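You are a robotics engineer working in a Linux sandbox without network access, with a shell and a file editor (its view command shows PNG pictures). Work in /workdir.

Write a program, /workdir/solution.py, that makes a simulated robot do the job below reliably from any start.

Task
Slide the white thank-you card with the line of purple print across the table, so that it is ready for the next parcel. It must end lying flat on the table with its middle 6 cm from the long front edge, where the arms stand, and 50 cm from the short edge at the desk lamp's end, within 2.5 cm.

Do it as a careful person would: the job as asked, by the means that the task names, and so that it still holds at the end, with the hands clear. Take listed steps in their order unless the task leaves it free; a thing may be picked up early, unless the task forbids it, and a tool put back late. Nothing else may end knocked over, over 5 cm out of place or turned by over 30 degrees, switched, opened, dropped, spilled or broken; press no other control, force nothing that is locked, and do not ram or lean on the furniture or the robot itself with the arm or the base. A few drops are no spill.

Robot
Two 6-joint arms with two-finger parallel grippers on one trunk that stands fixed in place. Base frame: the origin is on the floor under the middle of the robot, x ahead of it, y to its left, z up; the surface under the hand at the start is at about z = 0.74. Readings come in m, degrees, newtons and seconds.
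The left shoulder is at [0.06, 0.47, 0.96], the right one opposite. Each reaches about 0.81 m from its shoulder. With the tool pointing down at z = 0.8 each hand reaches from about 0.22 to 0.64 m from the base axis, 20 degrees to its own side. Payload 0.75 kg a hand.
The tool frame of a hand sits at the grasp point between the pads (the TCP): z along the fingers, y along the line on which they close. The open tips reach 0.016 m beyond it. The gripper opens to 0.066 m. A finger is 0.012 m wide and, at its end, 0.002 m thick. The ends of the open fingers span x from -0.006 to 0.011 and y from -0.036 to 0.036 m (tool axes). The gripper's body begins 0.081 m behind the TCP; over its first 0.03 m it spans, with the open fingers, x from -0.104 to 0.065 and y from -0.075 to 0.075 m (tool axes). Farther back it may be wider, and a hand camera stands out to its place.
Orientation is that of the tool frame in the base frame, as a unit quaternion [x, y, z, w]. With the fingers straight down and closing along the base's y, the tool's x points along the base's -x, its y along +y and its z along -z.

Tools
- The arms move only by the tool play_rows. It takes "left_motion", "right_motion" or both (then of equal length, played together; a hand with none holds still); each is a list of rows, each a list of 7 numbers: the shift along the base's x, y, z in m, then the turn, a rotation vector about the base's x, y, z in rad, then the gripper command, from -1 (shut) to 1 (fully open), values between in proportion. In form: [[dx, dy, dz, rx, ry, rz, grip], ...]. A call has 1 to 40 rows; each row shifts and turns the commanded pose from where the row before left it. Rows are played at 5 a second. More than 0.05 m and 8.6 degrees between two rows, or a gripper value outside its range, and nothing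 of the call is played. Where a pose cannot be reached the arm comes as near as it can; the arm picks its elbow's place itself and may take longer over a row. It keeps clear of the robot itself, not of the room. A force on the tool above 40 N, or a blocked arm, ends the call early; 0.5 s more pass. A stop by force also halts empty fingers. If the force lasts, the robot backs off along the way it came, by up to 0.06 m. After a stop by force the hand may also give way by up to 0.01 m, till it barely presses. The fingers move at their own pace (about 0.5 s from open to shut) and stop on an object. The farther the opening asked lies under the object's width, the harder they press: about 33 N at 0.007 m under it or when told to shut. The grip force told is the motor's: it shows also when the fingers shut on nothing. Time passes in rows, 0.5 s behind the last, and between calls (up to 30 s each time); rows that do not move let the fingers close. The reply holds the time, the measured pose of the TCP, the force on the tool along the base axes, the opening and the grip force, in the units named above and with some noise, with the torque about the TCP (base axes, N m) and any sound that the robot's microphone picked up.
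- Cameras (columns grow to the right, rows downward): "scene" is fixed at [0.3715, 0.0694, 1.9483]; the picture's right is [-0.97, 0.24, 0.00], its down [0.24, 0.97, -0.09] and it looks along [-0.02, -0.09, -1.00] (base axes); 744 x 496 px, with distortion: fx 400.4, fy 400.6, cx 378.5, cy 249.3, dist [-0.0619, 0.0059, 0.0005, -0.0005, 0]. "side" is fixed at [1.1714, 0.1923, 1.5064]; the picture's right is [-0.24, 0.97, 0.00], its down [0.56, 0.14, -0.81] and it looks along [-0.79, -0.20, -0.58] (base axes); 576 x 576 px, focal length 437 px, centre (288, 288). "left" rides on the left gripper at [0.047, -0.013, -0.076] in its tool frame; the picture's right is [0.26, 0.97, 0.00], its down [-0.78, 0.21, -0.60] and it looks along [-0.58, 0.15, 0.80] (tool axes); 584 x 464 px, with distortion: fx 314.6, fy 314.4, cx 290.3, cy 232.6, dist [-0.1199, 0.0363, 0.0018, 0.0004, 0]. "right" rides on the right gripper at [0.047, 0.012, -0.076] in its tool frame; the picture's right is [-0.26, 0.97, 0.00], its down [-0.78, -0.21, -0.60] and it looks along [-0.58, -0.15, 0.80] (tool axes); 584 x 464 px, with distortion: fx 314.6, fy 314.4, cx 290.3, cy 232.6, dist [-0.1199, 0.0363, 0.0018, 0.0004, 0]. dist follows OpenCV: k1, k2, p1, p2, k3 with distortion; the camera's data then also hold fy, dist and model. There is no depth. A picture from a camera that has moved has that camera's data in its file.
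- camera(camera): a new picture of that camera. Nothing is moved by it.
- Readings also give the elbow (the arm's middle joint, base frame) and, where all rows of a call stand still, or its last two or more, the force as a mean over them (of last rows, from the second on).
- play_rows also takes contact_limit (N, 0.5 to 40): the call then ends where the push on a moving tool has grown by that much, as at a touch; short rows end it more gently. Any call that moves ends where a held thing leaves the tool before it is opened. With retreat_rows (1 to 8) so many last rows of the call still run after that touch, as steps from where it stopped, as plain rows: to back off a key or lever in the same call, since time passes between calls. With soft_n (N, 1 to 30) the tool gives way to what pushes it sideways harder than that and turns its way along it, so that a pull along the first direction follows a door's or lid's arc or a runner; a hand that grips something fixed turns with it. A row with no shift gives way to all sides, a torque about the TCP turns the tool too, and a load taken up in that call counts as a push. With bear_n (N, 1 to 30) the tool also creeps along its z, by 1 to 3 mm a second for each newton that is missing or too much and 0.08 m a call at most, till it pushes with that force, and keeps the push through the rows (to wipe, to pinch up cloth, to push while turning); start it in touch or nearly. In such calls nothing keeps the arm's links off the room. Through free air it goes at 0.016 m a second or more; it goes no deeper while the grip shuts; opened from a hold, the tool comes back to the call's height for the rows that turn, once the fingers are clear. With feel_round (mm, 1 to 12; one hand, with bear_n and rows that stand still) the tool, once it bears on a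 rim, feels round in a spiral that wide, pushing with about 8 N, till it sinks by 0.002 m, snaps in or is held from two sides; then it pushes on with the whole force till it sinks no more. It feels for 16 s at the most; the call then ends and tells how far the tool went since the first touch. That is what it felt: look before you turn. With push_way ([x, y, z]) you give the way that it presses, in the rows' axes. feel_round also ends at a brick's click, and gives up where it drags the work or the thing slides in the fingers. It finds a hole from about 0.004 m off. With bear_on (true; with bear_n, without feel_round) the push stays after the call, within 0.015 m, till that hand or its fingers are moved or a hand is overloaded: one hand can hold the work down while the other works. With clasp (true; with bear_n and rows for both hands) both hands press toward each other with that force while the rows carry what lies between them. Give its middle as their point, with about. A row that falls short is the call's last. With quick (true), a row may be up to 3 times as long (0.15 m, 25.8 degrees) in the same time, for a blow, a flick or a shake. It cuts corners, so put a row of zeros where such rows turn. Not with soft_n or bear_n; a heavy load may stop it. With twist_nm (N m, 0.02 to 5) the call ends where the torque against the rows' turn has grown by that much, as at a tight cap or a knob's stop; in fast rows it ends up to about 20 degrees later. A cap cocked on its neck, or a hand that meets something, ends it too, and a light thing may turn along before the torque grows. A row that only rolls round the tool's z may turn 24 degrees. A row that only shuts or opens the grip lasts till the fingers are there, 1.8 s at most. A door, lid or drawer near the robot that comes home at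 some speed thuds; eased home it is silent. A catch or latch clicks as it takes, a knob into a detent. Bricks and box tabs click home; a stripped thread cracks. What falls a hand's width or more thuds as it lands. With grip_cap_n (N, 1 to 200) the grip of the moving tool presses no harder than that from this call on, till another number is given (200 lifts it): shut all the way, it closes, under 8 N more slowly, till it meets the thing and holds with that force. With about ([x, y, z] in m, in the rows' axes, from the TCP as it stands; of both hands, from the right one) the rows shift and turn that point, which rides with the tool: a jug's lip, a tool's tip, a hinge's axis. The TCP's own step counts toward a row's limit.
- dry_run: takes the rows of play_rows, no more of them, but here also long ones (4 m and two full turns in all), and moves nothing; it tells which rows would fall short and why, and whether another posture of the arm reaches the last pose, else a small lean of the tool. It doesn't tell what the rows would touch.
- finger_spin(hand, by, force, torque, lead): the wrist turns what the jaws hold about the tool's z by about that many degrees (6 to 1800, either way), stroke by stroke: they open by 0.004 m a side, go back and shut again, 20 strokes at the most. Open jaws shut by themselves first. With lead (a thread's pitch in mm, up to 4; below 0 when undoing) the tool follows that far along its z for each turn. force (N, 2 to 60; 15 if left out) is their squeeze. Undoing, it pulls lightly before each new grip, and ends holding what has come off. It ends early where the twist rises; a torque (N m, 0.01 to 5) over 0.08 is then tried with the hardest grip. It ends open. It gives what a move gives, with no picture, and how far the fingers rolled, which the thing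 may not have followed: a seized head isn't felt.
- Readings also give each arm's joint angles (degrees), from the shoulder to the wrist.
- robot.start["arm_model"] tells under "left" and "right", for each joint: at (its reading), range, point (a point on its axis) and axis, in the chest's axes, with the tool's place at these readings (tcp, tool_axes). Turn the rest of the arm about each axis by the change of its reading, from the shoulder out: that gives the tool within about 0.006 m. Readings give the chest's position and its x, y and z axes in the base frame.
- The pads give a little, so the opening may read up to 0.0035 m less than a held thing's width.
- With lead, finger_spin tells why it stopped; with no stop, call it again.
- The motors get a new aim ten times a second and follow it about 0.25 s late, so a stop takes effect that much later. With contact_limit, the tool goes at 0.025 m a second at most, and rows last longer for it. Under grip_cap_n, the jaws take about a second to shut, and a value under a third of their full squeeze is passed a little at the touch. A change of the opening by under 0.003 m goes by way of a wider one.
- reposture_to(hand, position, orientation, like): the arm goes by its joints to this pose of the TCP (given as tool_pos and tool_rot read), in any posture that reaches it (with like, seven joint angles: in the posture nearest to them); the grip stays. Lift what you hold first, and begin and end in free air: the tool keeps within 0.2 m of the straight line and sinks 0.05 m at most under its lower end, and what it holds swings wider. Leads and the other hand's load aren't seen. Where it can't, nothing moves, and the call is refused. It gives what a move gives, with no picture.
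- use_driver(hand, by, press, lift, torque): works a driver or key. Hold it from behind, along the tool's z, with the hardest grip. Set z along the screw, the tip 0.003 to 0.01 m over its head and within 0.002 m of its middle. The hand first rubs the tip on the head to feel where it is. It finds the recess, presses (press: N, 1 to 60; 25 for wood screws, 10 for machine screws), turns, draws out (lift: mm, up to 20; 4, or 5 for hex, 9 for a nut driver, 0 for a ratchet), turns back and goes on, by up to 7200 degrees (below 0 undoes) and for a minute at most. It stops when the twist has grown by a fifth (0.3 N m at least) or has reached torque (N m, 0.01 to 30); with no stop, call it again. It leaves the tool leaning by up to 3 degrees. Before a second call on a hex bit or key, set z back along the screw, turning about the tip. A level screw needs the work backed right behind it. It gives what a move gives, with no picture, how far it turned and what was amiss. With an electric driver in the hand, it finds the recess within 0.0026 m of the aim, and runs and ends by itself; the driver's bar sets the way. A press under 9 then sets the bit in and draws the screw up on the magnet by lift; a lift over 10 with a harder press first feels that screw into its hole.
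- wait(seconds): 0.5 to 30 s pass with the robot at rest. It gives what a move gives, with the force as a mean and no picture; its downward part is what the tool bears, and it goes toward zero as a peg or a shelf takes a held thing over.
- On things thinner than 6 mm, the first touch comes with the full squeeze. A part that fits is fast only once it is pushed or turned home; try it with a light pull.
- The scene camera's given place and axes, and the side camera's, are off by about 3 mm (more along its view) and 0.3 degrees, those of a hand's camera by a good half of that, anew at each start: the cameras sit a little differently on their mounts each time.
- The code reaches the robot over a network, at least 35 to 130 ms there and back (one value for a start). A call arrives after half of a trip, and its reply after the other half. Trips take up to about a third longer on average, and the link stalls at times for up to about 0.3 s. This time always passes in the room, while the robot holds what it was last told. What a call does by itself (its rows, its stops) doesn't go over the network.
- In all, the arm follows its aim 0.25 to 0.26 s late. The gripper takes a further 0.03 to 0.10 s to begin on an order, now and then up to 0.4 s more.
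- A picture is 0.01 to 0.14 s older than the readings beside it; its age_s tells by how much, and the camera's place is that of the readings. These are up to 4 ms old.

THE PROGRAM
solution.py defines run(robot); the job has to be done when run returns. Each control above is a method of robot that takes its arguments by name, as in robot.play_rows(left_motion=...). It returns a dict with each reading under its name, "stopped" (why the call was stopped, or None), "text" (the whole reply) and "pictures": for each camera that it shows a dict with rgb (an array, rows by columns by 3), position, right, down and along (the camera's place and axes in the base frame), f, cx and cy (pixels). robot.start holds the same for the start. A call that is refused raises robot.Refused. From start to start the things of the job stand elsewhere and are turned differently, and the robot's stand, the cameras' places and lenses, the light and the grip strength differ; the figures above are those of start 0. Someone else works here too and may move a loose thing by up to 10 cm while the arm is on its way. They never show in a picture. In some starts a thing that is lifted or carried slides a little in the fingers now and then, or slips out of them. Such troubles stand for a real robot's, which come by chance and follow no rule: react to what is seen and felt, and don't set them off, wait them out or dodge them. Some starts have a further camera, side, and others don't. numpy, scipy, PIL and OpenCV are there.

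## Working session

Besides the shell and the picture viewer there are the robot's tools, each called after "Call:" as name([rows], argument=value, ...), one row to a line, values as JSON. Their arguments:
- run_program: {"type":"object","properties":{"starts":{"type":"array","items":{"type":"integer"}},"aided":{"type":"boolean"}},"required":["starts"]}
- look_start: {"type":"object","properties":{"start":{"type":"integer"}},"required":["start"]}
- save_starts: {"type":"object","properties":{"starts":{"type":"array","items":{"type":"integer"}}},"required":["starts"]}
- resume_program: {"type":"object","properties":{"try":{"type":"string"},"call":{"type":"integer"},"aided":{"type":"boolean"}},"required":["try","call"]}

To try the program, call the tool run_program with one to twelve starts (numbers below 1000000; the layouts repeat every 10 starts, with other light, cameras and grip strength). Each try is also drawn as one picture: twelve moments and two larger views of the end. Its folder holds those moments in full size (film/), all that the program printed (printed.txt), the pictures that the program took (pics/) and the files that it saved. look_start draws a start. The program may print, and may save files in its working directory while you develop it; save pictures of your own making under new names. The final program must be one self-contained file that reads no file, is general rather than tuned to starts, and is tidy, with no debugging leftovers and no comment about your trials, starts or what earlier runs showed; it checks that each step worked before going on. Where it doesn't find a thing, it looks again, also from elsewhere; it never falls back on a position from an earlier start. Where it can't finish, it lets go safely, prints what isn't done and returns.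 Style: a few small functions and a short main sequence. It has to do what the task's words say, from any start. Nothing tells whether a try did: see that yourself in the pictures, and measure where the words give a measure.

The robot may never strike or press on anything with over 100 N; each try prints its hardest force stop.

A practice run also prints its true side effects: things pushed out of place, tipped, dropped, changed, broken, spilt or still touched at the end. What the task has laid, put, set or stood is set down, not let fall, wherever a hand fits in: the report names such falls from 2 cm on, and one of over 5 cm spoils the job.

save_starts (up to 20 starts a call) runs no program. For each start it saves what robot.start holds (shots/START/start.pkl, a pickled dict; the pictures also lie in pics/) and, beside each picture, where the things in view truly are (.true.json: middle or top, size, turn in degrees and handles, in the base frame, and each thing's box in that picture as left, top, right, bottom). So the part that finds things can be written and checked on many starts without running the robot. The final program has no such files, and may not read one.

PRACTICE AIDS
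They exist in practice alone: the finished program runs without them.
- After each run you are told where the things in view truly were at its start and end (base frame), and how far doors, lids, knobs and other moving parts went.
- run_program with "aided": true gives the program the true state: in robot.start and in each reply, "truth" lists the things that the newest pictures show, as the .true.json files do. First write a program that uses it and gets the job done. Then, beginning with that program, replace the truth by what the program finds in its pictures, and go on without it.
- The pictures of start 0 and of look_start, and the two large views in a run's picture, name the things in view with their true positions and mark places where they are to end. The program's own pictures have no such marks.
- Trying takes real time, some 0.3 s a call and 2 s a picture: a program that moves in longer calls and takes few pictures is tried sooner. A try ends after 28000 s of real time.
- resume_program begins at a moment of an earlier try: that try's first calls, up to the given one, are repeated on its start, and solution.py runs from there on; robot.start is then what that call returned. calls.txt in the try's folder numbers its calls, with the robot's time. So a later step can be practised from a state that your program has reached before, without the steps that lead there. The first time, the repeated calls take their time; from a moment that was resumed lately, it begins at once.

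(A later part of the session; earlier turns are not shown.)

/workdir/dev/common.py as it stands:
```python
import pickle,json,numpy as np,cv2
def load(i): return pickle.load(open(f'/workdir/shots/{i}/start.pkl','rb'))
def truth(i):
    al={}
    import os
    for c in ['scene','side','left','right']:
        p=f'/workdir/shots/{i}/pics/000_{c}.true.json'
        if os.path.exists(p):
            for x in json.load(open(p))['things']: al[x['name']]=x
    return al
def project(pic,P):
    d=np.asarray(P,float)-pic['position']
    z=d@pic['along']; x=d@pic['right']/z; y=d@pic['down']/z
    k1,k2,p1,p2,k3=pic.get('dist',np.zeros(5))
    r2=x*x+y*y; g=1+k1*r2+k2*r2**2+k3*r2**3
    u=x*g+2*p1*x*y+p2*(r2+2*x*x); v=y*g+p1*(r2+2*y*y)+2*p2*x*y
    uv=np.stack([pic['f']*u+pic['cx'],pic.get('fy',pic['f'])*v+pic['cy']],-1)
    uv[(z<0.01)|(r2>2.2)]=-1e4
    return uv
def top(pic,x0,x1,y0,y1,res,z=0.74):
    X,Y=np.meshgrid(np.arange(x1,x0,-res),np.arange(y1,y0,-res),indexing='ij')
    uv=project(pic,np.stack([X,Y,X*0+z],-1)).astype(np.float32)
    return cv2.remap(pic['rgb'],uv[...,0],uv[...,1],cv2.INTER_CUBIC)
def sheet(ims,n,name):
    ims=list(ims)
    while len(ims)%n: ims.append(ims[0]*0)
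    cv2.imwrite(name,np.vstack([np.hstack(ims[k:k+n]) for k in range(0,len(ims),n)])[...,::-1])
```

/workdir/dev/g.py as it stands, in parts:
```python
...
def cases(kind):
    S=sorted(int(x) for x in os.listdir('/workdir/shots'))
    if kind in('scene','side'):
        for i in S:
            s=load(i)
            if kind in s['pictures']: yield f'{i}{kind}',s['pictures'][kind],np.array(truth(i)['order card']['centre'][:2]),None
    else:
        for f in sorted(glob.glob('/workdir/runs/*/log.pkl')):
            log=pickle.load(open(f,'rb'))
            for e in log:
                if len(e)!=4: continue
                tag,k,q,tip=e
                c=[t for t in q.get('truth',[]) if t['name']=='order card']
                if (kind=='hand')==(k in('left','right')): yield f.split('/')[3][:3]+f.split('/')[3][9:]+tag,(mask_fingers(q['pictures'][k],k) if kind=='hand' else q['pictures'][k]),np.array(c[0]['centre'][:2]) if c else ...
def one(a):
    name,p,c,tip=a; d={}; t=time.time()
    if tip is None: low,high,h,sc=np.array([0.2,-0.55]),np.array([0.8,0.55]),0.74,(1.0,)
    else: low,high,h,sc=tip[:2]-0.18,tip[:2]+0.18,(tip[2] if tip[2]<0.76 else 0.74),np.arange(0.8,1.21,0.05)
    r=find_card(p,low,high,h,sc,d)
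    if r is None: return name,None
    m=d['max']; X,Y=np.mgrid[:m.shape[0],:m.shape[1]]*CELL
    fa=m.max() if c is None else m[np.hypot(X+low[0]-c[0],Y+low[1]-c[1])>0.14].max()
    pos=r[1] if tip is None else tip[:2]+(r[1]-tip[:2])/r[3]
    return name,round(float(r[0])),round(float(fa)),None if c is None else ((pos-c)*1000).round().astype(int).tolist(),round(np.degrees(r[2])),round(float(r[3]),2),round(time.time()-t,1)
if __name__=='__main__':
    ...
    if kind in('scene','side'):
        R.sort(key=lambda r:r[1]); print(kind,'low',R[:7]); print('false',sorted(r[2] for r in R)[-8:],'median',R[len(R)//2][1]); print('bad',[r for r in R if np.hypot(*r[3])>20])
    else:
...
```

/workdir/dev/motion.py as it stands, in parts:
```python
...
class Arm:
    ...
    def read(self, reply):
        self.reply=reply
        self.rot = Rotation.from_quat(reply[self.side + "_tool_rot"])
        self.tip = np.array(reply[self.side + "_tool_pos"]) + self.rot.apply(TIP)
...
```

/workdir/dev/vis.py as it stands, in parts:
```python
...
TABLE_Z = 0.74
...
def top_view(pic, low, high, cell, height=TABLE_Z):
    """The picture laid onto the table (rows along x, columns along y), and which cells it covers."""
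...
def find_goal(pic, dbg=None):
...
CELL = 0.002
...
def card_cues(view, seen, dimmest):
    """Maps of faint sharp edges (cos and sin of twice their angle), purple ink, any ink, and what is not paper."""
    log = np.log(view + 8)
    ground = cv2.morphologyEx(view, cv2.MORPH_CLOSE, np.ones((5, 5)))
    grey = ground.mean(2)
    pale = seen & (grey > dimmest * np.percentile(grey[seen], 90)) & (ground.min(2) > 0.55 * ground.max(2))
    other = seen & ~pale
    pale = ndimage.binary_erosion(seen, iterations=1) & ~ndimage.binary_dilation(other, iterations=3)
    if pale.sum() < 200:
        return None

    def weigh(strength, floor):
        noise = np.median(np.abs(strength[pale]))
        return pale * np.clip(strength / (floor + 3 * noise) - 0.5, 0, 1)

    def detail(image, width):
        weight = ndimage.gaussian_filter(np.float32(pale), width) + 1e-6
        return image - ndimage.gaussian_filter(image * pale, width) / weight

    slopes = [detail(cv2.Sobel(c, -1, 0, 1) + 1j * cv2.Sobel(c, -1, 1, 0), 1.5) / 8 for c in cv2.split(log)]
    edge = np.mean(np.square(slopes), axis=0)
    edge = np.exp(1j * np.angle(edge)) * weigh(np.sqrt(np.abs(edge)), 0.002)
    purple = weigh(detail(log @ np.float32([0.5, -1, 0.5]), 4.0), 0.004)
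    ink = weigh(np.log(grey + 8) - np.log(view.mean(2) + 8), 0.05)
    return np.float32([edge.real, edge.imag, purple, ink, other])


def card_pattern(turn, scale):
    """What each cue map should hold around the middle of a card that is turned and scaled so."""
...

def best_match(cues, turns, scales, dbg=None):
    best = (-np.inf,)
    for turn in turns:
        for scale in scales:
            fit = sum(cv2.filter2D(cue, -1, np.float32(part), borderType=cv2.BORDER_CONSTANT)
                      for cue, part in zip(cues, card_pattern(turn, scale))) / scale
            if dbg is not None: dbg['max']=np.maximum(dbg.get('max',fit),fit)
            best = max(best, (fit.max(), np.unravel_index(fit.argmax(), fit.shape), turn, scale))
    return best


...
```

View /workdir/pics/h.png

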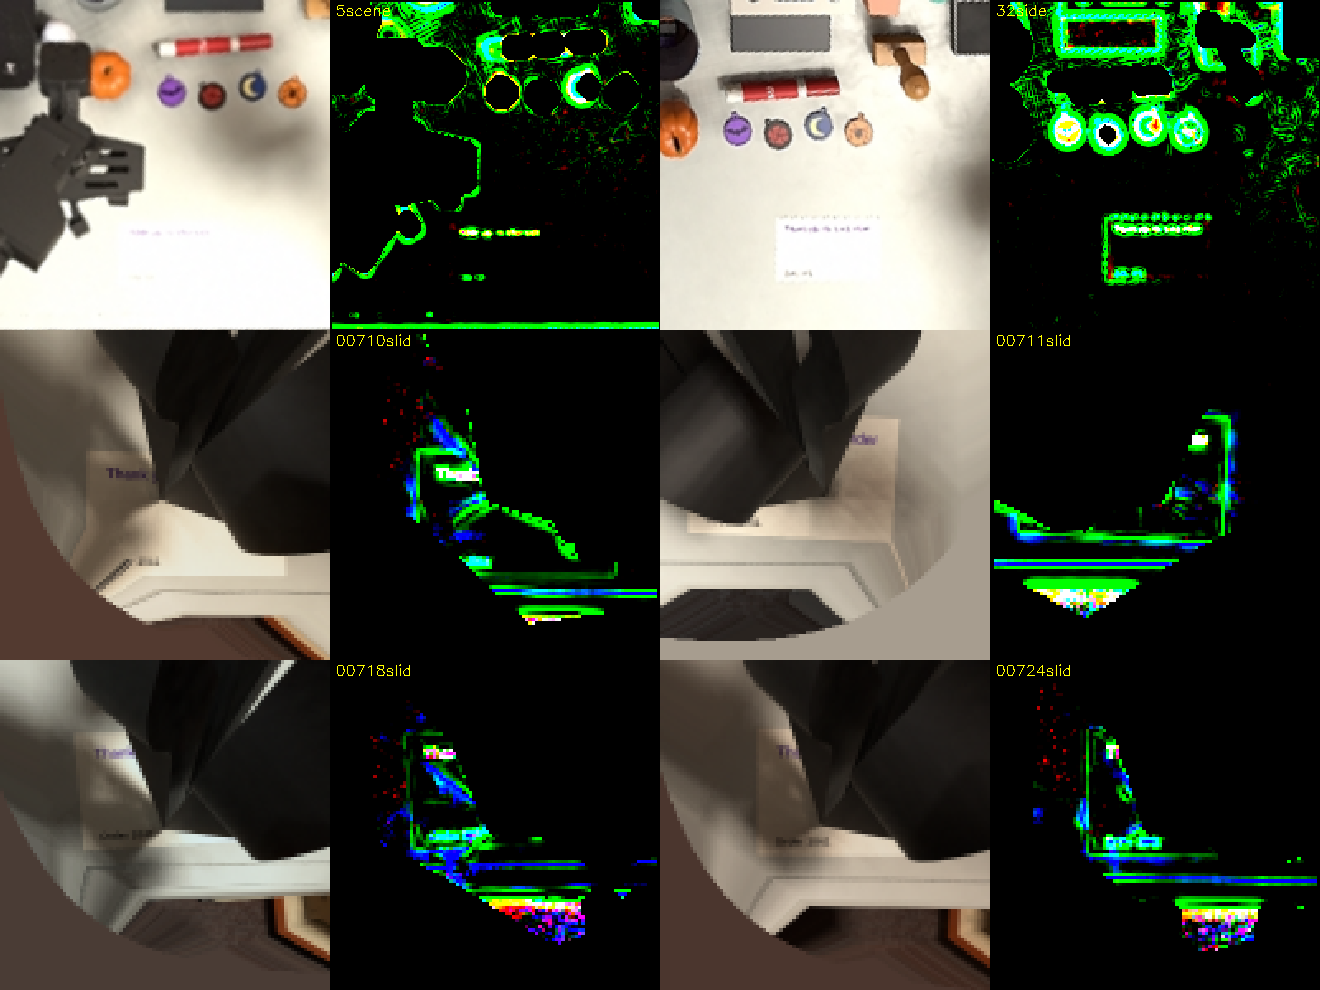

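```bash
cd /workdir/dev && python3 - <<'EOF'
s=open('vis.py').read()
a=s.index('def best_match')
s=s[:a]+'''def best_match(cues, turns, scales, gate, dbg=None):
    best = (-np.inf,)
    for turn in turns:
        for scale in scales:
            parts = [cv2.filter2D(cue, -1, np.float32(part), borderType=cv2.BORDER_CONSTANT) / scale
                     for cue, part in zip(cues, card_pattern(turn, scale))]
            fit = np.minimum(sum(parts), 4 * parts[2] + gate) * (1 - 0.04 * np.sin(turn))
            if dbg is not None: dbg['max']=np.maximum(dbg.get('max',fit),fit)
            best = max(best, (fit.max(), np.unravel_index(fit.argmax(), fit.shape), turn, scale))
    return best


def find_card(pic, low, high, height=TABLE_Z, scales=(1.0,), dbg=None, turn=None):
    view, seen = top_view(pic, low, high, CELL, height)
    if seen.sum() < 500: return None
    cues = card_cues(view, seen, 0.2 if 'clear' in pic else 0.4)
    if cues is None: return None
    gate=0 if turn is None else 150
    if turn is None: _, _, turn, _ = best_match(cues, np.radians(np.arange(0, 360, 6)), [1.0], gate, dbg)
    score, cell, turn, scale = best_match(cues, turn + np.radians(np.arange(-4.5, 5, 1.5)), scales, gate, dbg)
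    if dbg is not None: dbg.update(view=view,cues=cues,cell=cell)
    return score, low + CELL * np.array(cell), turn, scale
'''
s=s.replace("4.0), 0.004)","4.0), 0.002)")
open('vis.py','w').write(s)
s=open('g.py').read()
s=s.replace("    r=find_card(p,low,high,h,sc,d)\n","    touch=h!=0.74\n    if touch: sc=(0.9,0.95,1,1.05)\n    r=find_card(p,low,high,h,sc,d,np.radians(270) if touch else None)\n")
s=s.replace("    return name,round(float(r[0]))","""    if name[-4:] in('side','cene') and name[0]!='r':
        i=int(name.replace('side','').replace('scene','')); g=find_goal(p); gt=np.array(truth(i)['front strip']['top'][:2])+[-0.075,-0.07]
        if g is not None: pos=pos-g+gt
    return name,round(float(r[0]))""")
s=s.replace("if len(e)!=4: continue","if len(e)!=4:\n                    if e[0]!='end_scene': continue\n                    e=('end','scene',e[1],None)")
s=s.replace("print('bad'","E=np.array([r[3] for r in R if np.hypot(*r[3])<20]); print('rel err',E.mean(0),E.std(0),np.abs(E).max(0)); print('bad'")
open('g.py','w').write(s)
EOF
time OMP_NUM_THREADS=1 python3 g.py scene side hand fixed
```

```text
scene low [('5scene', 180, 154, [-2, -1], 270, 1.0, 2.7), ('10scene', 184, 165, [1, -20], 272, 1.0, 2.7), ('0scene', 361, 151, [-1, -12], 272, 1.0, 2.7), ('30scene', 378, 145, [1, -2], 270, 1.0, 2.8), ('21scene', 388, 299, [9, -3], 270, 1.0, 2.6), ('26scene', 441, 139, [3, -7], 270, 1.0, 2.7), ('52058scene', 467, 159, [-1, -8], 270, 1.0, 2.7)]
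false [220, 222, 226, 226, 299, 301, 371, 446] median 784
rel err [ 1.45762712 -3.69491525] [4.02248778 2.48558036] [ 9 12]
bad [('10scene', 184, 165, [1, -20], 272, 1.0, 2.7)]
side low [('32side', 339, 309, [-4, -2], 270, 1.0, 2.7), ('22side', 365, 364, [-5, -5], 270, 1.0, 2.6), ('25side', 409, 198, [-4, -3], 270, 1.0, 2.7), ('20side', 479, 243, [-6, -7], 270, 1.0, 2.7), ('21side', 550, 309, [-7, -8], 270, 1.0, 2.7), ('0side', 571, 258, [-6, -8], 270, 1.0, 2.7), ('30side', 585, 238, [-3, -1], 272, 1.0, 2.6)]
false [261, 281, 291, 309, 309, 335, 364, 638] median 751
rel err [-4.27118644 -3.05084746] [2.62213853 3.19121532] [ 8 12]
bad [('52056side', 638, 638, [254, 61], 268, 1.0, 2.7)]
00710hover 483 234 [-3, 13] 268 0.95 | 00710touch 209 41 [0, 10] 267 1.0 | 00710slid 166 51 [0, 11] 268 0.95 | 00710after 433 97 [-2, 14] 268 1.0 | 00711hover 413 18 [7, 8] 272 0.95 | 00711touch 331 28 [-3, 8] 270 1.0 | 00711slid 235 74 [-2, 10] 267 1.0 | 00711after 363 173 [8, 2] 266 0.95 | 00717hover 615 59 [-8, -6] 273 0.9 | 00717touch 300 34 [-2, -3] 273 0.95 | 00717slid 280 42 [0, -9] 272 1.0 | 00717after 593 180 [-2, -12] 272 1.0 | 00718hover 673 46 [-5, 13] 270 0.9 | 00718touch 229 72 [0, 11] 273 0.9 | 00718hover 382 40 [-3, 14] 268 0.9 | 00718touch 252 66 [1, 13] 272 0.9 | 00718slid 177 22 [-101, 13] 268 0.9 | 00718after 466 104 [-1, 14] 273 0.95 | 00719hover 589 40 [2, -3] 268 1.0 | 00719touch 269 46 [2, -3] 268 0.95 | 00719hover 441 37 [1, 2] 267 0.95 | 00719touch 264 22 [-2, -2] 268 0.95 | 00719slid 208 35 [-3, -6] 268 0.95 | 00719after 481 298 [3, -8] 268 1.0 | 00724hover 361 51 [3, 9] 266 0.95 | 00724touch 210 44 [2, 3] 266 0.95 | 00724slid 136 18 [0, 2] 268 1.0 | 00724after 534 325 [3, 3] 268 1.0
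0045end 147 147 [247, -130] 180 1.0 | 0048end 375 196 [-4, -2] 268 1.0 | 00710parked 370 145 [5, -3] 270 1.0 | 00710end 416 148 [6, -5] 272 1.0 | 00711parked 837 115 [-7, -3] 270 1.0 | 00711end 782 112 [-8, -2] 267 1.0 | 00717parked 786 121 [0, 5] 270 1.0 | 00717end 834 114 [-2, 7] 270 1.0 | 00718parked 619 174 [-3, 1] 270 1.0 | 00718end 558 141 [-2, 1] 272 1.0 | 00719parked 827 233 [0, 4] 270 1.0 | 00719end 702 189 [0, 6] 268 1.0 | 00724parked 816 122 [3, 1] 270 1.0 | 00724end 787 121 [2, -1] 272 1.0
real	3m23.780s
user	5m56.522s
sys	0m16.097s
```

```bash
cd /workdir && cat > solution.py <<'EOF'
"""Slide the thank-you card to its place near the front edge of the table.

The fixed cameras measure the table's edges and the card. The shut fingertips of one hand press on the
card and draw it along; that hand's camera checks the card from above and under the fingertips. The
result is measured again with the hands clear, and corrected if need be.
"""
from collections import namedtuple

import cv2
import numpy as np
from scipy import ndimage
from scipy.spatial.transform import Rotation

TABLE_Z = 0.74
FROM_FRONT, FROM_END = 0.06, 0.50   # the desk lamp's end of the table is on the robot's right
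STRIP_DEPTH = 0.36                  # the card is sought up to this far from the front edge
GOOD_ENOUGH = 0.010
ATTEMPTS = 7

HALF_LENGTH, HALF_WIDTH = 0.0635, 0.038
PURPLE_LINE = (-0.052, 0.052, 0.0245)   # start, end and level of a line of print, from the card's middle
ORDER_LINE = (-0.051, -0.018, -0.0305)
CELL = 0.002                            # grid of the top views

SHOULDERS = {"left": np.array([0.06, 0.47]), "right": np.array([0.06, -0.47])}
PARKING = {"left": np.array([0.28, 0.40, 0.98]), "right": np.array([0.26, -0.30, 0.98])}
WRIST_REACH, WRIST_TO_TIP, TIP_REACH = 0.545, 0.216, 0.68
TIP = np.array([0.008, 0.0, 0.016])     # end of the shut fingers in the tool frame
DOWN = Rotation.from_quat([0, 1, 0, 0])
FINGER_OUTLINE = np.array([(301, 153), (422, 236), (505, 255), (550, 295), (584, 400), (584, 464),
                           (0, 464), (90, 310), (120, 208), (155, 178), (198, 189)])   # left camera, shut

Table = namedtuple("Table", "goal inward")
Card = namedtuple("Card", "score place turn scale")
Sighting = namedtuple("Sighting", "place shift")


def distance(a, b):
    return np.linalg.norm(a - b)


# ---------------------------------------------------------------- top views

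def project(pic, points):
    """Pixels of base-frame points; those that the lens cannot see get pixels off the picture."""
    rel = points - pic["position"]
    depth = np.maximum(rel @ pic["along"], 1e-3)
    x, y = rel @ pic["right"] / depth, rel @ pic["down"] / depth
    k1, k2, p1, p2, k3 = pic.get("dist", np.zeros(5))
    r2 = x * x + y * y
    radial = 1 + r2 * (k1 + r2 * (k2 + r2 * k3))
    u = pic["f"] * (x * radial + 2 * p1 * x * y + p2 * (r2 + 2 * x * x)) + pic["cx"]
    v = pic.get("fy", pic["f"]) * (y * radial + p1 * (r2 + 2 * y * y) + 2 * p2 * x * y) + pic["cy"]
    return np.float32(np.where(r2 < 2.5, (u, v), -9))


def top_view(pic, low, high, height=TABLE_Z):
    """The picture laid onto a level plane (rows along x, columns along y), and the cells that it covers."""
    rows, cols = np.ceil((high - low) / CELL).astype(int)
    x, y = (np.mgrid[:2 * rows, :2 * cols] - 0.5) * CELL / 2
    u, v = project(pic, np.dstack([x + low[0], y + low[1], np.full_like(x, height)]))
    clear = pic.get("clear", np.ones(pic["rgb"].shape[:2], np.uint8))
    seen = cv2.remap(clear, u, v, cv2.INTER_NEAREST).reshape(rows, 2, cols, 2).all((1, 3))
    fine = cv2.remap(np.float32(pic["rgb"]), u, v, cv2.INTER_LINEAR, borderMode=cv2.BORDER_REPLICATE)
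    return fine.reshape(rows, 2, cols, 2, 3).mean((1, 3)), seen


# ---------------------------------------------------------------- the table's edges

def rim_cells(view, seen, axis):
    """Cells where, along the axis, a darker background gives way to a broad stretch of white."""
    grey = ndimage.gaussian_filter(view.mean(2), 0.7)
    white = seen & (grey > 0.55 * np.percentile(grey[seen], 90)) & (view.min(2) > 0.62 * view.max(2))
    broad = np.roll(ndimage.minimum_filter1d(white, 15, axis), -10, axis)
    darker = np.roll(grey, 5, axis) < 0.75 * np.roll(grey, -4, axis)
    rise = np.gradient(grey, axis=axis)
    steepest = rise == ndimage.maximum_filter1d(rise, 7, axis)
    return np.argwhere(steepest & broad & darker & ndimage.minimum_filter1d(seen, 13, axis))


def longest_line(points, normals):
    """The largest set of points that lie on one line with one of these normals."""
    best = points[:0]
    for normal in normals if len(points) else []:
        offsets = points @ normal
        order = np.sort(offsets)
        start = order[np.argmax(np.searchsorted(order, order + 3 * CELL) - np.arange(len(order)))]
        best = max(best, points[(offsets >= start) & (offsets <= start + 3 * CELL)], key=len)
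    return best


def find_table(pic):
    """The card's goal as this picture shows it, from the front edge and the edge at the lamp's end."""
    low = np.array([0.1, -1.0])
    view, seen = top_view(pic, low, np.array([1.0, 0.7]))
    if not seen.any():
        return None
    angles = np.radians(np.arange(-25, 25.1, 0.25))
    front = longest_line(low + CELL * rim_cells(view, seen, 0), np.c_[np.cos(angles), np.sin(angles)])
    if len(front) * CELL < 0.25:
        return None
    slope = np.polyfit(front[:, 1], front[:, 0], 1)[0]
    inward, leftward = np.array([[1, -slope], [slope, 1]]) / np.hypot(1, slope)
    front_at = np.mean(front @ inward)
    rim = low + CELL * rim_cells(view, seen, 1)
    depth = rim @ inward - front_at
    near_corner = rim @ leftward < np.sort(front @ leftward)[round(0.12 / CELL)]
    end = longest_line(rim[near_corner & (depth > 0) & (depth < 0.45)], [leftward])
    if len(end) * CELL < 0.08:
        return None
    return Table((front_at + FROM_FRONT) * inward + (np.mean(end @ leftward) + FROM_END) * leftward, inward)


# ---------------------------------------------------------------- the card

def card_cues(view, seen, dimmest):
    """Maps of fine edges (cos and sin of twice their angle), purple ink, any ink, and what is not white."""
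    log = np.log(view + 8)
    ground = cv2.morphologyEx(view, cv2.MORPH_CLOSE, np.ones((5, 5)))
    grey = ground.mean(2)
    other = seen & ((grey < dimmest * np.percentile(grey[seen], 90)) | (ground.min(2) < 0.55 * ground.max(2)))
    pale = ndimage.binary_erosion(seen) & ~ndimage.binary_dilation(other, iterations=3)

    def detail(image, width):
        weight = ndimage.gaussian_filter(np.float32(pale), width) + 1e-6
        return image - ndimage.gaussian_filter(image * pale, width) / weight

    def above_noise(strength, floor):
        noise = np.median(np.abs(strength[pale])) if pale.any() else 0
        return pale * np.clip(strength / (floor + 3 * noise) - 0.5, 0, 1)

    slopes = [detail(cv2.Sobel(c, -1, 0, 1) + 1j * cv2.Sobel(c, -1, 1, 0), 1.5) / 8 for c in cv2.split(log)]
    edge = np.mean(np.square(slopes), axis=0)
    edge = np.exp(1j * np.angle(edge)) * above_noise(np.sqrt(np.abs(edge)), 0.002)
    purple = above_noise(detail(log @ np.float32([0.5, -1, 0.5]), 4.0), 0.003)
    ink = above_noise(np.log(grey + 8) - np.log(view.mean(2) + 8), 0.05)
    return np.float32([edge.real, edge.imag, purple, ink, other])


def card_pattern(turn, scale):
    """The weights of the cue maps round the middle of a card that is turned and scaled so."""
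    x, y = np.mgrid[-45:46, -45:46] * CELL / scale
    u, v = x * np.cos(turn) + y * np.sin(turn), y * np.cos(turn) - x * np.sin(turn)

    def stripe(offset, width):
        return np.exp(-0.5 * (offset / width) ** 2)

    def print_line(start, end, level):
        return ((u > start) & (u < end)) * (stripe(v - level, 0.003) - stripe(v - level, 0.009) / 3)

    rim = (stripe(abs(u) - HALF_LENGTH, 0.0025) * (abs(v) < HALF_WIDTH)
           - stripe(abs(v) - HALF_WIDTH, 0.0025) * (abs(u) < HALF_LENGTH))
    face = (abs(u) < HALF_LENGTH - 0.006) & (abs(v) < HALF_WIDTH - 0.006)
    return np.float32([rim * np.cos(2 * turn), rim * np.sin(2 * turn),
                       3 * print_line(*PURPLE_LINE), 2 * print_line(*ORDER_LINE), -0.5 * face]) / scale


def best_match(cues, low, turns, scales, least_purple):
    """The best fit of the card's pattern; near ties go to a card that reads from the front."""
    best = Card(-np.inf, low, turns[0], 1.0)
    for turn in turns:
        for scale in scales:
            parts = [cv2.filter2D(cue, -1, weights, borderType=cv2.BORDER_CONSTANT)
                     for cue, weights in zip(cues, card_pattern(turn, scale))]
            fit = sum(parts) * (parts[2] > least_purple) * (1 - 0.04 * np.sin(turn))
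            if fit.max() > best.score:
                best = Card(fit.max(), low + CELL * np.array(np.unravel_index(fit.argmax(), fit.shape)), turn, scale)
    return best


def find_card(pic, table, middle, span, height=TABLE_Z, turn=None):
    """The card on the table's front strip, within span of middle. With its turn known, a part is enough."""
    close_up = "clear" in pic
    low = middle - span
    view, seen = top_view(pic, low, middle + span, height)
    depth = (low + CELL * np.dstack(np.indices(seen.shape)) - table.goal) @ table.inward + FROM_FRONT
    seen &= (depth > 0.004) & (depth < STRIP_DEPTH)
    if not seen.any():
        return None
    cues = card_cues(view, seen, 0.2 if close_up else 0.4)
    least_score, least_purple = (LEAST, 40) if turn is None else (LEAST_PART, 5)
    if turn is None:
        turn = best_match(cues, low, np.radians(np.arange(0, 360, 6)), [1.0], least_purple).turn
    scales = np.arange(0.8, 1.21, 0.05) if close_up else [1.0]
    card = best_match(cues, low, turn + np.radians(np.arange(-4.5, 5, 1.5)), scales, least_purple)
    return card if card.score > least_score else None

LEAST, LEAST_PART = 250, 120


# ---------------------------------------------------------------- the arms

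class Arm:
    """One arm with shut fingers, steered by where their tip is to go."""

    def __init__(self, robot, side):
        self.robot, self.side, self.shoulder = robot, side, SHOULDERS[side]
        self.read(robot.start)
        self.aim, self.aim_rot = self.tip, self.rot
        self.heading = 0.0

    def read(self, reply):
        self.rot = Rotation.from_quat(reply[self.side + "_tool_rot"])
        self.tip = np.array(reply[self.side + "_tool_pos"]) + self.rot.apply(TIP)

    def move(self, tip, rot, step=0.04):
        """Go straight to this pose of the fingertips. False if the robot stopped on the way."""
        turn = (rot * self.aim_rot.inv()).as_rotvec()
        shift = (tip - rot.apply(TIP)) - (self.aim - self.aim_rot.apply(TIP))
        count = int(max(np.linalg.norm(shift) / step, np.linalg.norm(turn) / 0.13)) + 1
        rows = [np.r_[shift / count, turn / count, -1].tolist()] * count
        for first in range(0, count, 40):
            reply = self.robot.play_rows(**{self.side + "_motion": rows[first:first + 40]})
            self.read(reply)
            if reply["stopped"]:
                self.aim, self.aim_rot = self.tip, self.rot
                return False
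        self.aim, self.aim_rot = tip, rot
        return True

    def lift(self):
        if self.aim[2] < TABLE_Z + 0.05:
            self.move(np.r_[self.aim[:2], TABLE_Z + 0.08], self.aim_rot, step=0.048)

    def park(self):
        for _ in range(2):
            if distance(self.aim, PARKING[self.side]) > 0.001:
                self.lift()
                self.move(PARKING[self.side], DOWN)

    def posture(self, spot):
        """Fingers down at this spot, leaning outward only as far as the reach calls for."""
        out = spot - self.shoulder
        reach = np.linalg.norm(out)
        lean = np.arcsin(np.clip((reach - WRIST_REACH) / WRIST_TO_TIP, 0, 0.66))
        return (Rotation.from_rotvec(np.array([out[1], -out[0], 0]) / reach * lean)
                * Rotation.from_rotvec([0, 0, self.heading]) * DOWN)

    def within_reach(self, spot, give=np.inf):
        """The spot, drawn toward the shoulder (by give at most) if it lies beyond easy reach."""
        reach = distance(spot, self.shoulder)
        return spot + (self.shoulder - spot) / reach * np.clip(reach - TIP_REACH, 0, give)

    def picture(self):
        """A picture of the hand's camera, with the fingers masked out."""
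        pic = self.robot.camera(camera=self.side)["pictures"][self.side]
        outline = FINGER_OUTLINE if self.side == "left" else FINGER_OUTLINE * (-1, 1) + (2 * pic["cx"], 0)
        return dict(pic, clear=cv2.fillPoly(np.ones(pic["rgb"].shape[:2], np.uint8), [np.int32(outline)], 0))

    def see_card(self, table, span, height=TABLE_Z, turn=None):
        """The card in the hand's camera; its known size corrects the camera's uncertain height."""
        foot = self.tip[:2]
        card = find_card(self.picture(), table, foot, span, height, turn)
        return card and card._replace(place=foot + (card.place - foot) / card.scale)

    def look_at(self, place, table):
        """Hover a hand's width short of this place and find the card there."""
        spot = self.within_reach(place, give=0.025)
        rot = self.posture(spot)
        self.lift()
        return self.see_card(table, 0.22) if self.move(np.r_[spot, TABLE_Z] - rot.apply([0, 0, 0.09]), rot) else None

    def touch_down(self, place):
        """Lower the fingertips until they stall at the table's height, pressing with a few newtons."""
        spot = self.within_reach(place, give=0.025)
        rot = self.posture(spot)
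        going, stalls = self.move(np.r_[spot, TABLE_Z + 0.02], rot, step=0.02), 0
        while going and stalls < 4 and self.aim[2] > TABLE_Z - 0.035:
            before = self.tip[2]
            going = self.move(self.aim - (0, 0, 0.004), rot)
            stalls = stalls + 1 if before - self.tip[2] < 0.0013 else 0
            if going and stalls >= 2 and abs(self.tip[2] - TABLE_Z) < 0.015:
                return True
        return False

    def press_on(self, card, table):
        """Put the fingertips on the card. Gives its place, or None if it is not under them."""
        if not self.touch_down(card.place):
            return None
        under = self.see_card(table, 0.16, self.tip[2], card.turn)
        if under and distance(under.place, card.place) < 0.02:
            return under.place
        again = self.look_at(card.place, table)
        if again and distance(again.place, card.place) < 0.015 and self.touch_down(again.place):
            return again.place
        return None

    def slide(self, shift, table):
        """Draw the card by this shift, first a little way out from the things behind it."""
        target = self.within_reach(self.tip[:2] + shift, give=np.inf)
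        way_out = self.aim[:2] + table.inward * np.clip(shift @ table.inward, -0.04, 0)
        for spot in (way_out, target):
            if not self.move(np.r_[spot, self.aim[2]], self.posture(spot), step=0.01):
                return
        for _ in range(2):
            lag = np.clip(target - self.tip[:2], -0.015, 0.015)
            if np.linalg.norm(lag) < 0.003 or not self.move(self.aim + np.r_[lag, 0], self.aim_rot, step=0.005):
                return


# ---------------------------------------------------------------- the job

def park(arms):
    for arm in arms:
        arm.park()


def measure_table(robot, arms):
    """The table as each fixed camera sees it; failing that, as the right hand sees its corner."""
    cameras = [name for name in ("scene", "side") if name in robot.start["pictures"]]
    tables = {name: find_table(robot.camera(camera=name)["pictures"][name]) or find_table(robot.start["pictures"][name])
              for name in cameras}
    if not any(tables.values()):
        right = arms[1]
        right.move(np.array([0.34, -0.42, 0.98]), Rotation.from_rotvec([0, -0.1, 0]) * DOWN)
        tables = dict.fromkeys(cameras, find_table(right.picture()))
    return {name: table for name, table in tables.items() if table}


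def overview(robot, tables):
    """Where the fixed cameras see the card, and the shift to its goal, each measured within one camera."""
    found = []
    for name, table in tables.items():
        pic = robot.camera(camera=name)["pictures"][name]
        card = find_card(pic, table, table.goal + 0.12 * table.inward, np.array([0.24, 0.6]))
        if card:
            found.append((card.score, card.place, table.goal - card.place))
    if not found:
        return None
    surest = max(found, key=lambda item: item[0])[2]
    return Sighting(*np.mean([item[1:] for item in found if distance(item[2], surest) < 0.025], axis=0))


def search(arms, table):
    """Yield the places where the hands' cameras, from higher up, see the card on the front strip."""
    for arm, aside in zip(arms, (0.22, -0.12)):
        for pitch in (0.0, 0.35):
            park(other for other in arms if other is not arm)
            arm.lift()
            arm.move(np.r_[table.goal + (-0.04, aside), 0.97], Rotation.from_rotvec([0, -pitch, 0]) * DOWN)
            card = arm.see_card(table, 0.38)
            if card:
                yield card.place


def hover_over_card(arms, table, places, last_arm):
    """Bring the arm that reaches best over the card: the likely places first, then a search."""
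    for source in (places, search(arms, table)):
        for place in source:
            arm = min(arms, key=lambda a: max(distance(place, a.shoulder), distance(table.goal, a.shoulder) - 0.03)
                      - 0.2 * (a is last_arm and distance(place, a.shoulder) < TIP_REACH))
            park(other for other in arms if other is not arm)
            out = (place + table.goal) / 2 - arm.shoulder
            arm.heading = np.arctan2(out[1], out[0])
            card = arm.look_at(place, table)
            if card:
                return arm, card
    return None, None


def place_card(robot, arms):
    """Slide the card until it is seen at its goal. Gives what is not done, or None."""
    park(arms)
    tables = measure_table(robot, arms)
    if not tables:
        return "the table's edges were not found, so the card was not moved"
    table = Table(*np.mean(list(tables.values()), axis=0))
    goals = dict.fromkeys(arms, table.goal)
    arm, expected = None, []
    for _ in range(ATTEMPTS):
        park(arms)
        sighting = overview(robot, tables)
        print("DBG sighting", sighting)
        if sighting and np.linalg.norm(sighting.shift) < GOOD_ENOUGH:
            return None
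        arm, card = hover_over_card(arms, table, [sighting.place] if sighting else expected, arm)
        print("DBG hover", arm and arm.side, card)
        if not card:
            expected = []
            continue
        if sighting and distance(card.place, sighting.place) < 0.03:
            goals[arm] = card.place + sighting.shift
        elif distance(card.place, goals[arm]) < GOOD_ENOUGH:
            return None
        place = arm.press_on(card, table)
        print("DBG press", place)
        if place is not None:
            arm.slide(goals[arm] - place, table)
        expected = [arm.tip[:2]]
    return "the card was not seen at its goal"


def run(robot):
    arms = [Arm(robot, side) for side in ("left", "right")]
    try:
        undone = place_card(robot, arms)
    except robot.Refused as refusal:
        undone = f"a call was refused ({refusal}), so the card may not be at its goal"
    park(arms)
    print(f"Not done: {undone}." if undone else "Done: the card lies at its goal and the hands are clear.")
EOF
cd dev && cat > t.py <<'EOF'
import sys; sys.path.insert(0,'/workdir')
from common import load,truth
import solution as S, numpy as np, cv2, os, glob, pickle, json
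from multiprocessing import Pool
cv2.setNumThreads(1); S.LEAST=S.LEAST_PART=-1
def tab(i): return S.Table(np.array(truth(i%10)['front strip']['top'][:2])+[-0.075,-0.07],np.array([1.,0]))
def blank(p,c):
    p=dict(p); P=np.array([[c[0]+a*0.055,c[1]+b*0.08,0.74] for a,b in((1,1),(1,-1),(-1,-1),(-1,1))]); uv=S.project(p,P).T
    m=cv2.fillPoly(np.zeros(p['rgb'].shape[:2],np.uint8),[np.int32(uv)],1); p['rgb']=cv2.inpaint(p['rgb'],m,3,cv2.INPAINT_TELEA); return p
def fixed(a):
    i,cam=a; p=load(i)['pictures'][cam]; T=S.find_table(p); t=tab(i); c=np.array(truth(i)['order card']['centre'][:2])
    if not T: return i,cam,None
    k=S.find_card(p,T,T.goal+0.12*T.inward,np.array([0.24,0.6])); f=S.find_card(blank(p,c),T,T.goal+0.12*T.inward,np.array([0.24,0.6]))
    return i,cam,round(float(k.score)),round(float(f.score)),(((k.place-T.goal)-(c-t.goal))*1000).round().tolist(),((f.place-t.goal)*1000).round().tolist()
def hand(a):
    name,i,k,p,tip,c=a
    o=S.FINGER_OUTLINE if k=='left' else S.FINGER_OUTLINE*(-1,1)+(2*p['cx'],0)
    p=dict(p,clear=cv2.fillPoly(np.ones(p['rgb'].shape[:2],np.uint8),[np.int32(o)],0)); touch=tip[2]<0.76
    r=S.find_card(p,tab(i),tip[:2],0.16 if touch else 0.22,tip[2] if touch else 0.74,np.radians(270) if touch else None)
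    e=(tip[:2]+(r.place-tip[:2])/r.scale-c)*1000
    return f'{name} {r.score:.0f} ({e[0]:.0f},{e[1]:.0f}) {np.degrees(r.turn):.0f} {r.scale:.2f}'
if __name__=='__main__':
    P=Pool(2)
    if 'fixed' in sys.argv:
      for cam in('scene','side'):
        R=P.map(fixed,[(int(i),cam) for i in os.listdir('/workdir/shots') if cam in load(i)['pictures']])
        print(cam,'no table',[r[0] for r in R if r[2] is None]); R=[r for r in R if r[2] is not None]
        print(' low',[(r[0],r[2],r[4]) for r in sorted(R,key=lambda r:r[2])[:6]]); print(' false',[(r[0],r[3],r[5]) for r in sorted(R,key=lambda r:r[3])[-6:]])
        E=np.array([r[4] for r in R]); print(' err',E.mean(0).round(1),E.std(0).round(1),np.abs(E).max(0))
    if 'hand' in sys.argv:
        J=[]
        for f in sorted(glob.glob('/workdir/runs/007*/log.pkl')):
            i=int(f.split('/')[3][9:])
            for tag,k,q,tip in pickle.load(open(f,'rb')):
                if k in('left','right'): J.append((f'{i}{tag}',i,k,q['pictures'][k],tip,np.array([t for t in q['truth'] if t['name']=='order card'][0]['centre'][:2])))
        print(' | '.join(P.map(hand,J)))
EOF
time OMP_NUM_THREADS=1 python3 t.py hand fixed
```

```text
scene no table []
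 low [(10, 162, [1.0, -21.0]), (5, 169, [-0.0, 0.0]), (0, 351, [-1.0, -13.0]), (30, 387, [1.0, -1.0]), (21, 393, [9.0, -3.0]), (26, 453, [3.0, -6.0])]
 false [(1042, 248, [8.0, -466.0]), (21, 269, [-26.0, 26.0]), (29, 285, [52.0, -264.0]), (1045, 296, [82.0, -468.0]), (52056, 353, [-13.0, -404.0]), (22, 394, [-31.0, -508.0])]
 err [ 1.5 -4. ] [3.9 3.4] [10. 21.]
side no table [39]
 low [(32, 357, [-6.0, -3.0]), (22, 383, [-6.0, -5.0]), (25, 423, [-6.0, -2.0]), (52056, 430, [-5.0, -5.0]), (20, 490, [-5.0, -7.0]), (21, 564, [-7.0, -9.0])]
 false [(0, 229, [251.0, -451.0]), (1041, 233, [189.0, 90.0]), (21, 236, [250.0, -452.0]), (11, 245, [202.0, 92.0]), (10, 253, [18.0, -468.0]), (12, 276, [206.0, -472.0])]
 err [-4.6 -2.9] [2.5 3.2] [ 8. 13.]
10hover 494 (-3,13) 268 0.95 | 10touch 207 (-0,10) 267 1.00 | 10slid 160 (0,11) 268 0.95 | 10after 483 (-2,14) 268 1.00 | 11hover 554 (3,8) 268 1.05 | 11touch 326 (-3,8) 270 1.00 | 11slid 237 (-2,10) 267 1.00 | 11after 484 (5,8) 267 1.00 | 17hover 617 (-8,-6) 273 0.90 | 17touch 299 (-2,-3) 273 0.95 | 17slid 276 (0,-9) 272 1.00 | 17after 598 (-2,-12) 272 1.00 | 18hover 670 (-5,13) 270 0.90 | 18touch 239 (3,12) 272 0.85 | 18hover 462 (-1,12) 273 0.90 | 18touch 249 (1,13) 272 0.90 | 18slid 155 (5,13) 273 0.90 | 18after 507 (-1,14) 273 0.95 | 19hover 595 (2,-3) 268 1.00 | 19touch 269 (2,-3) 268 0.95 | 19hover 514 (1,-0) 268 0.95 | 19touch 257 (-2,-2) 268 0.95 | 19slid 205 (-3,-6) 268 0.95 | 19after 510 (3,-8) 268 1.00 | 24hover 493 (1,2) 268 1.00 | 24touch 278 (-1,-0) 267 1.00 | 24slid 166 (-9,-4) 267 1.15 | 24after 578 (3,3) 268 1.00
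real	5m7.519s
user	9m15.097s
sys	0m16.497s
```

```bash
cd /workdir/dev && cat > u.py <<'EOF'
from t import *
from common import sheet
ims=[]
def parts(p,T,k):
    low=k.place-0.12; view,seen=S.top_view(p,low,k.place+0.12)
    lo=T.goal+0.12*T.inward-[0.24,0.6]; v,s=S.top_view(p,lo,lo+[0.48,1.2]); d=(lo+S.CELL*np.dstack(np.indices(s.shape))-T.goal)@T.inward+0.06; s&=(d>0.004)&(d<0.36)
    cues=S.card_cues(v,s,0.4); ij=tuple(((k.place-lo)/S.CELL).round().astype(int))
    q=[cv2.filter2D(c,-1,w,borderType=0)[ij] for c,w in zip(cues,S.card_pattern(k.turn,1))]
    return view,[round(float(x)) for x in (q[0]+q[1],*q[2:])]
for i,cam,b in [(22,'scene',1),(52056,'scene',1),(1045,'scene',1),(29,'scene',1),(12,'side',1),(10,'side',1),(5,'scene',0),(0,'scene',0),(21,'scene',0),(32,'side',0),(22,'side',0),(3,'side',0)]:
    p=load(i)['pictures'][cam]; T=S.find_table(p); c=np.array(truth(i)['order card']['centre'][:2])
    if b: p=blank(p,c)
    k=S.find_card(p,T,T.goal+0.12*T.inward,np.array([0.24,0.6])); v,q=parts(p,T,k); print(i,cam,'false' if b else 'true',q,round(np.degrees(k.turn)))
    ims.append(cv2.resize(np.uint8(v[::-1,::-1]),(200,200)))
sheet(ims,6,'/workdir/pics/u.png')
EOF
python3 u.py
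```

```text
22 scene false [192, 194, 0, 0] 208
52056 scene false [323, 53, -1, -12] 46
1045 scene false [98, 199, 0, -1] 178
29 scene false [199, 78, 0, 0] 231
12 side false [63, 200, 15, 0] 178
10 side false [145, 108, 0, 0] 180
5 scene true [2, 158, 2, 0] 270
0 scene true [80, 247, 11, 0] 272
21 scene true [264, 178, 36, -101] 270
32 side true [113, 199, 32, 0] 270
22 side true [169, 187, 12, 0] 270
3 side true [446, 265, 42, 0] 270
```

View /workdir/pics/u.png

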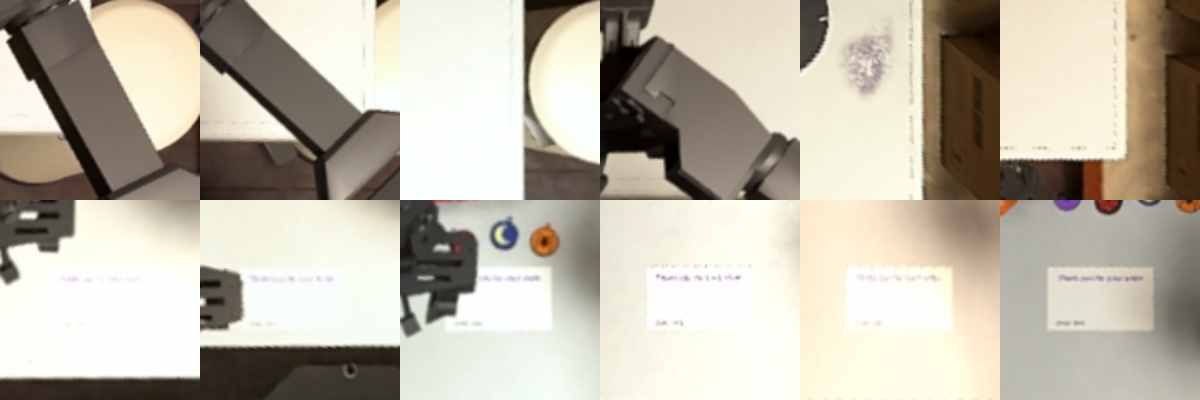

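```bash
cd /workdir && python3 - <<'EOF'
s=open('solution.py').read()
a=s.index('def find_card'); b=s.index('# ---------------------------------------------------------------- the arms')
s=s[:a]+'''def on_strip(points, table):
    """Which points lie on the front strip of the table."""
    rel = points - table.goal
    from_front = rel @ table.inward + FROM_FRONT
    from_end = rel @ (-table.inward[1], table.inward[0]) + FROM_END
    return (from_front > 0.004) & (from_front < STRIP_DEPTH) & (from_end > 0.03)


def find_card(pic, table, middle, view_kind, height=TABLE_Z, turn=None):
    """The card on the table's front strip, round the given middle; None if nothing fits well enough."""
    low = middle - view_kind.span
    view, seen = top_view(pic, low, middle + view_kind.span, height)
    seen &= on_strip(low + CELL * np.dstack(np.indices(seen.shape)), table)
    if not seen.any():
        return None
    cues = card_cues(view, seen, view_kind.dimmest)
    if turn is None:
        turn = best_match(cues, low, np.radians(np.arange(0, 360, 6)), [1.0], view_kind.least_purple).turn
    turns = turn + np.radians(np.arange(-4.5, 5, 1.5))
    card = best_match(cues, low, turns, view_kind.scales, view_kind.least_purple)
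    return card if card.score > view_kind.least_score else None


'''+s[b:]
s=s.replace('''Sighting = namedtuple("Sighting", "place shift")
''','''Sighting = namedtuple("Sighting", "place shift")

# How far to search each kind of picture, how dim paper may be in it, and how much of the card it must show.
ViewKind = namedtuple("ViewKind", "span dimmest scales least_purple least_score")
FIXED = ViewKind((0.24, 0.6), 0.5, [1.0], 110, 160)
HIGH = ViewKind(0.38, 0.3, np.linspace(0.85, 1.15, 7), 70, 300)
HOVERING = ViewKind(0.22, 0.2, np.linspace(0.8, 1.2, 9), 40, 250)
TOUCHING = ViewKind(0.16, 0.2, np.linspace(0.85, 1.1, 6), 5, 120)
''')
s=s.replace("def see_card(self, table, span, height","def see_card(self, table, view_kind, height").replace("table, foot, span, height","table, foot, view_kind, height")
s=s.replace("self.see_card(table, 0.22)","self.see_card(table, HOVERING)").replace("self.see_card(table, 0.16,","self.see_card(table, TOUCHING,").replace("arm.see_card(table, 0.38)","arm.see_card(table, HIGH)").replace("np.array([0.24, 0.6]))","FIXED)")
open('solution.py','w').write(s)
s=open('dev/t.py').read()
s=s.replace("S.LEAST=S.LEAST_PART=-1","FX=S.FIXED._replace(least_score=-1)").replace("np.array([0.24,0.6])","FX").replace("0.16 if touch else 0.22","(S.TOUCHING if touch else S.HOVERING)._replace(least_score=-1)")
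open('dev/t.py','w').write(s)
EOF
cd dev; time OMP_NUM_THREADS=1 python3 t.py fixed
```

```text
scene no table []
 low [(10, 94, [-1.0, -21.0]), (5, 169, [-0.0, 0.0]), (0, 348, [-1.0, -5.0]), (21, 387, [9.0, -3.0]), (30, 389, [1.0, -1.0]), (34, 454, [3.0, -4.0])]
 false [(1, 0, [-121.0, -600.0]), (28, 0, [-119.0, -587.0]), (34, 0, [-123.0, -596.0]), (52054, 145, [134.0, 164.0]), (1046, 208, [-28.0, 146.0]), (21, 275, [-26.0, 26.0])]
 err [ 1.4 -3.8] [3.8 3.2] [10. 21.]
side no table [39]
 low [(32, 361, [-6.0, -3.0]), (22, 387, [-6.0, -5.0]), (25, 427, [-6.0, -2.0]), (52056, 432, [-5.0, -5.0]), (34, 440, [-5.0, 1.0]), (20, 493, [-5.0, -7.0])]
 false [(18, 150, [257.0, -183.0]), (29, 177, [190.0, 399.0]), (1, 215, [200.0, 146.0]), (21, 229, [184.0, 138.0]), (1041, 233, [189.0, 90.0]), (11, 246, [202.0, 92.0])]
 err [-4.6 -2.8] [2.3 3.1] [ 7. 13.]
real	4m44.916s
user	8m33.267s
sys	0m16.228s
```

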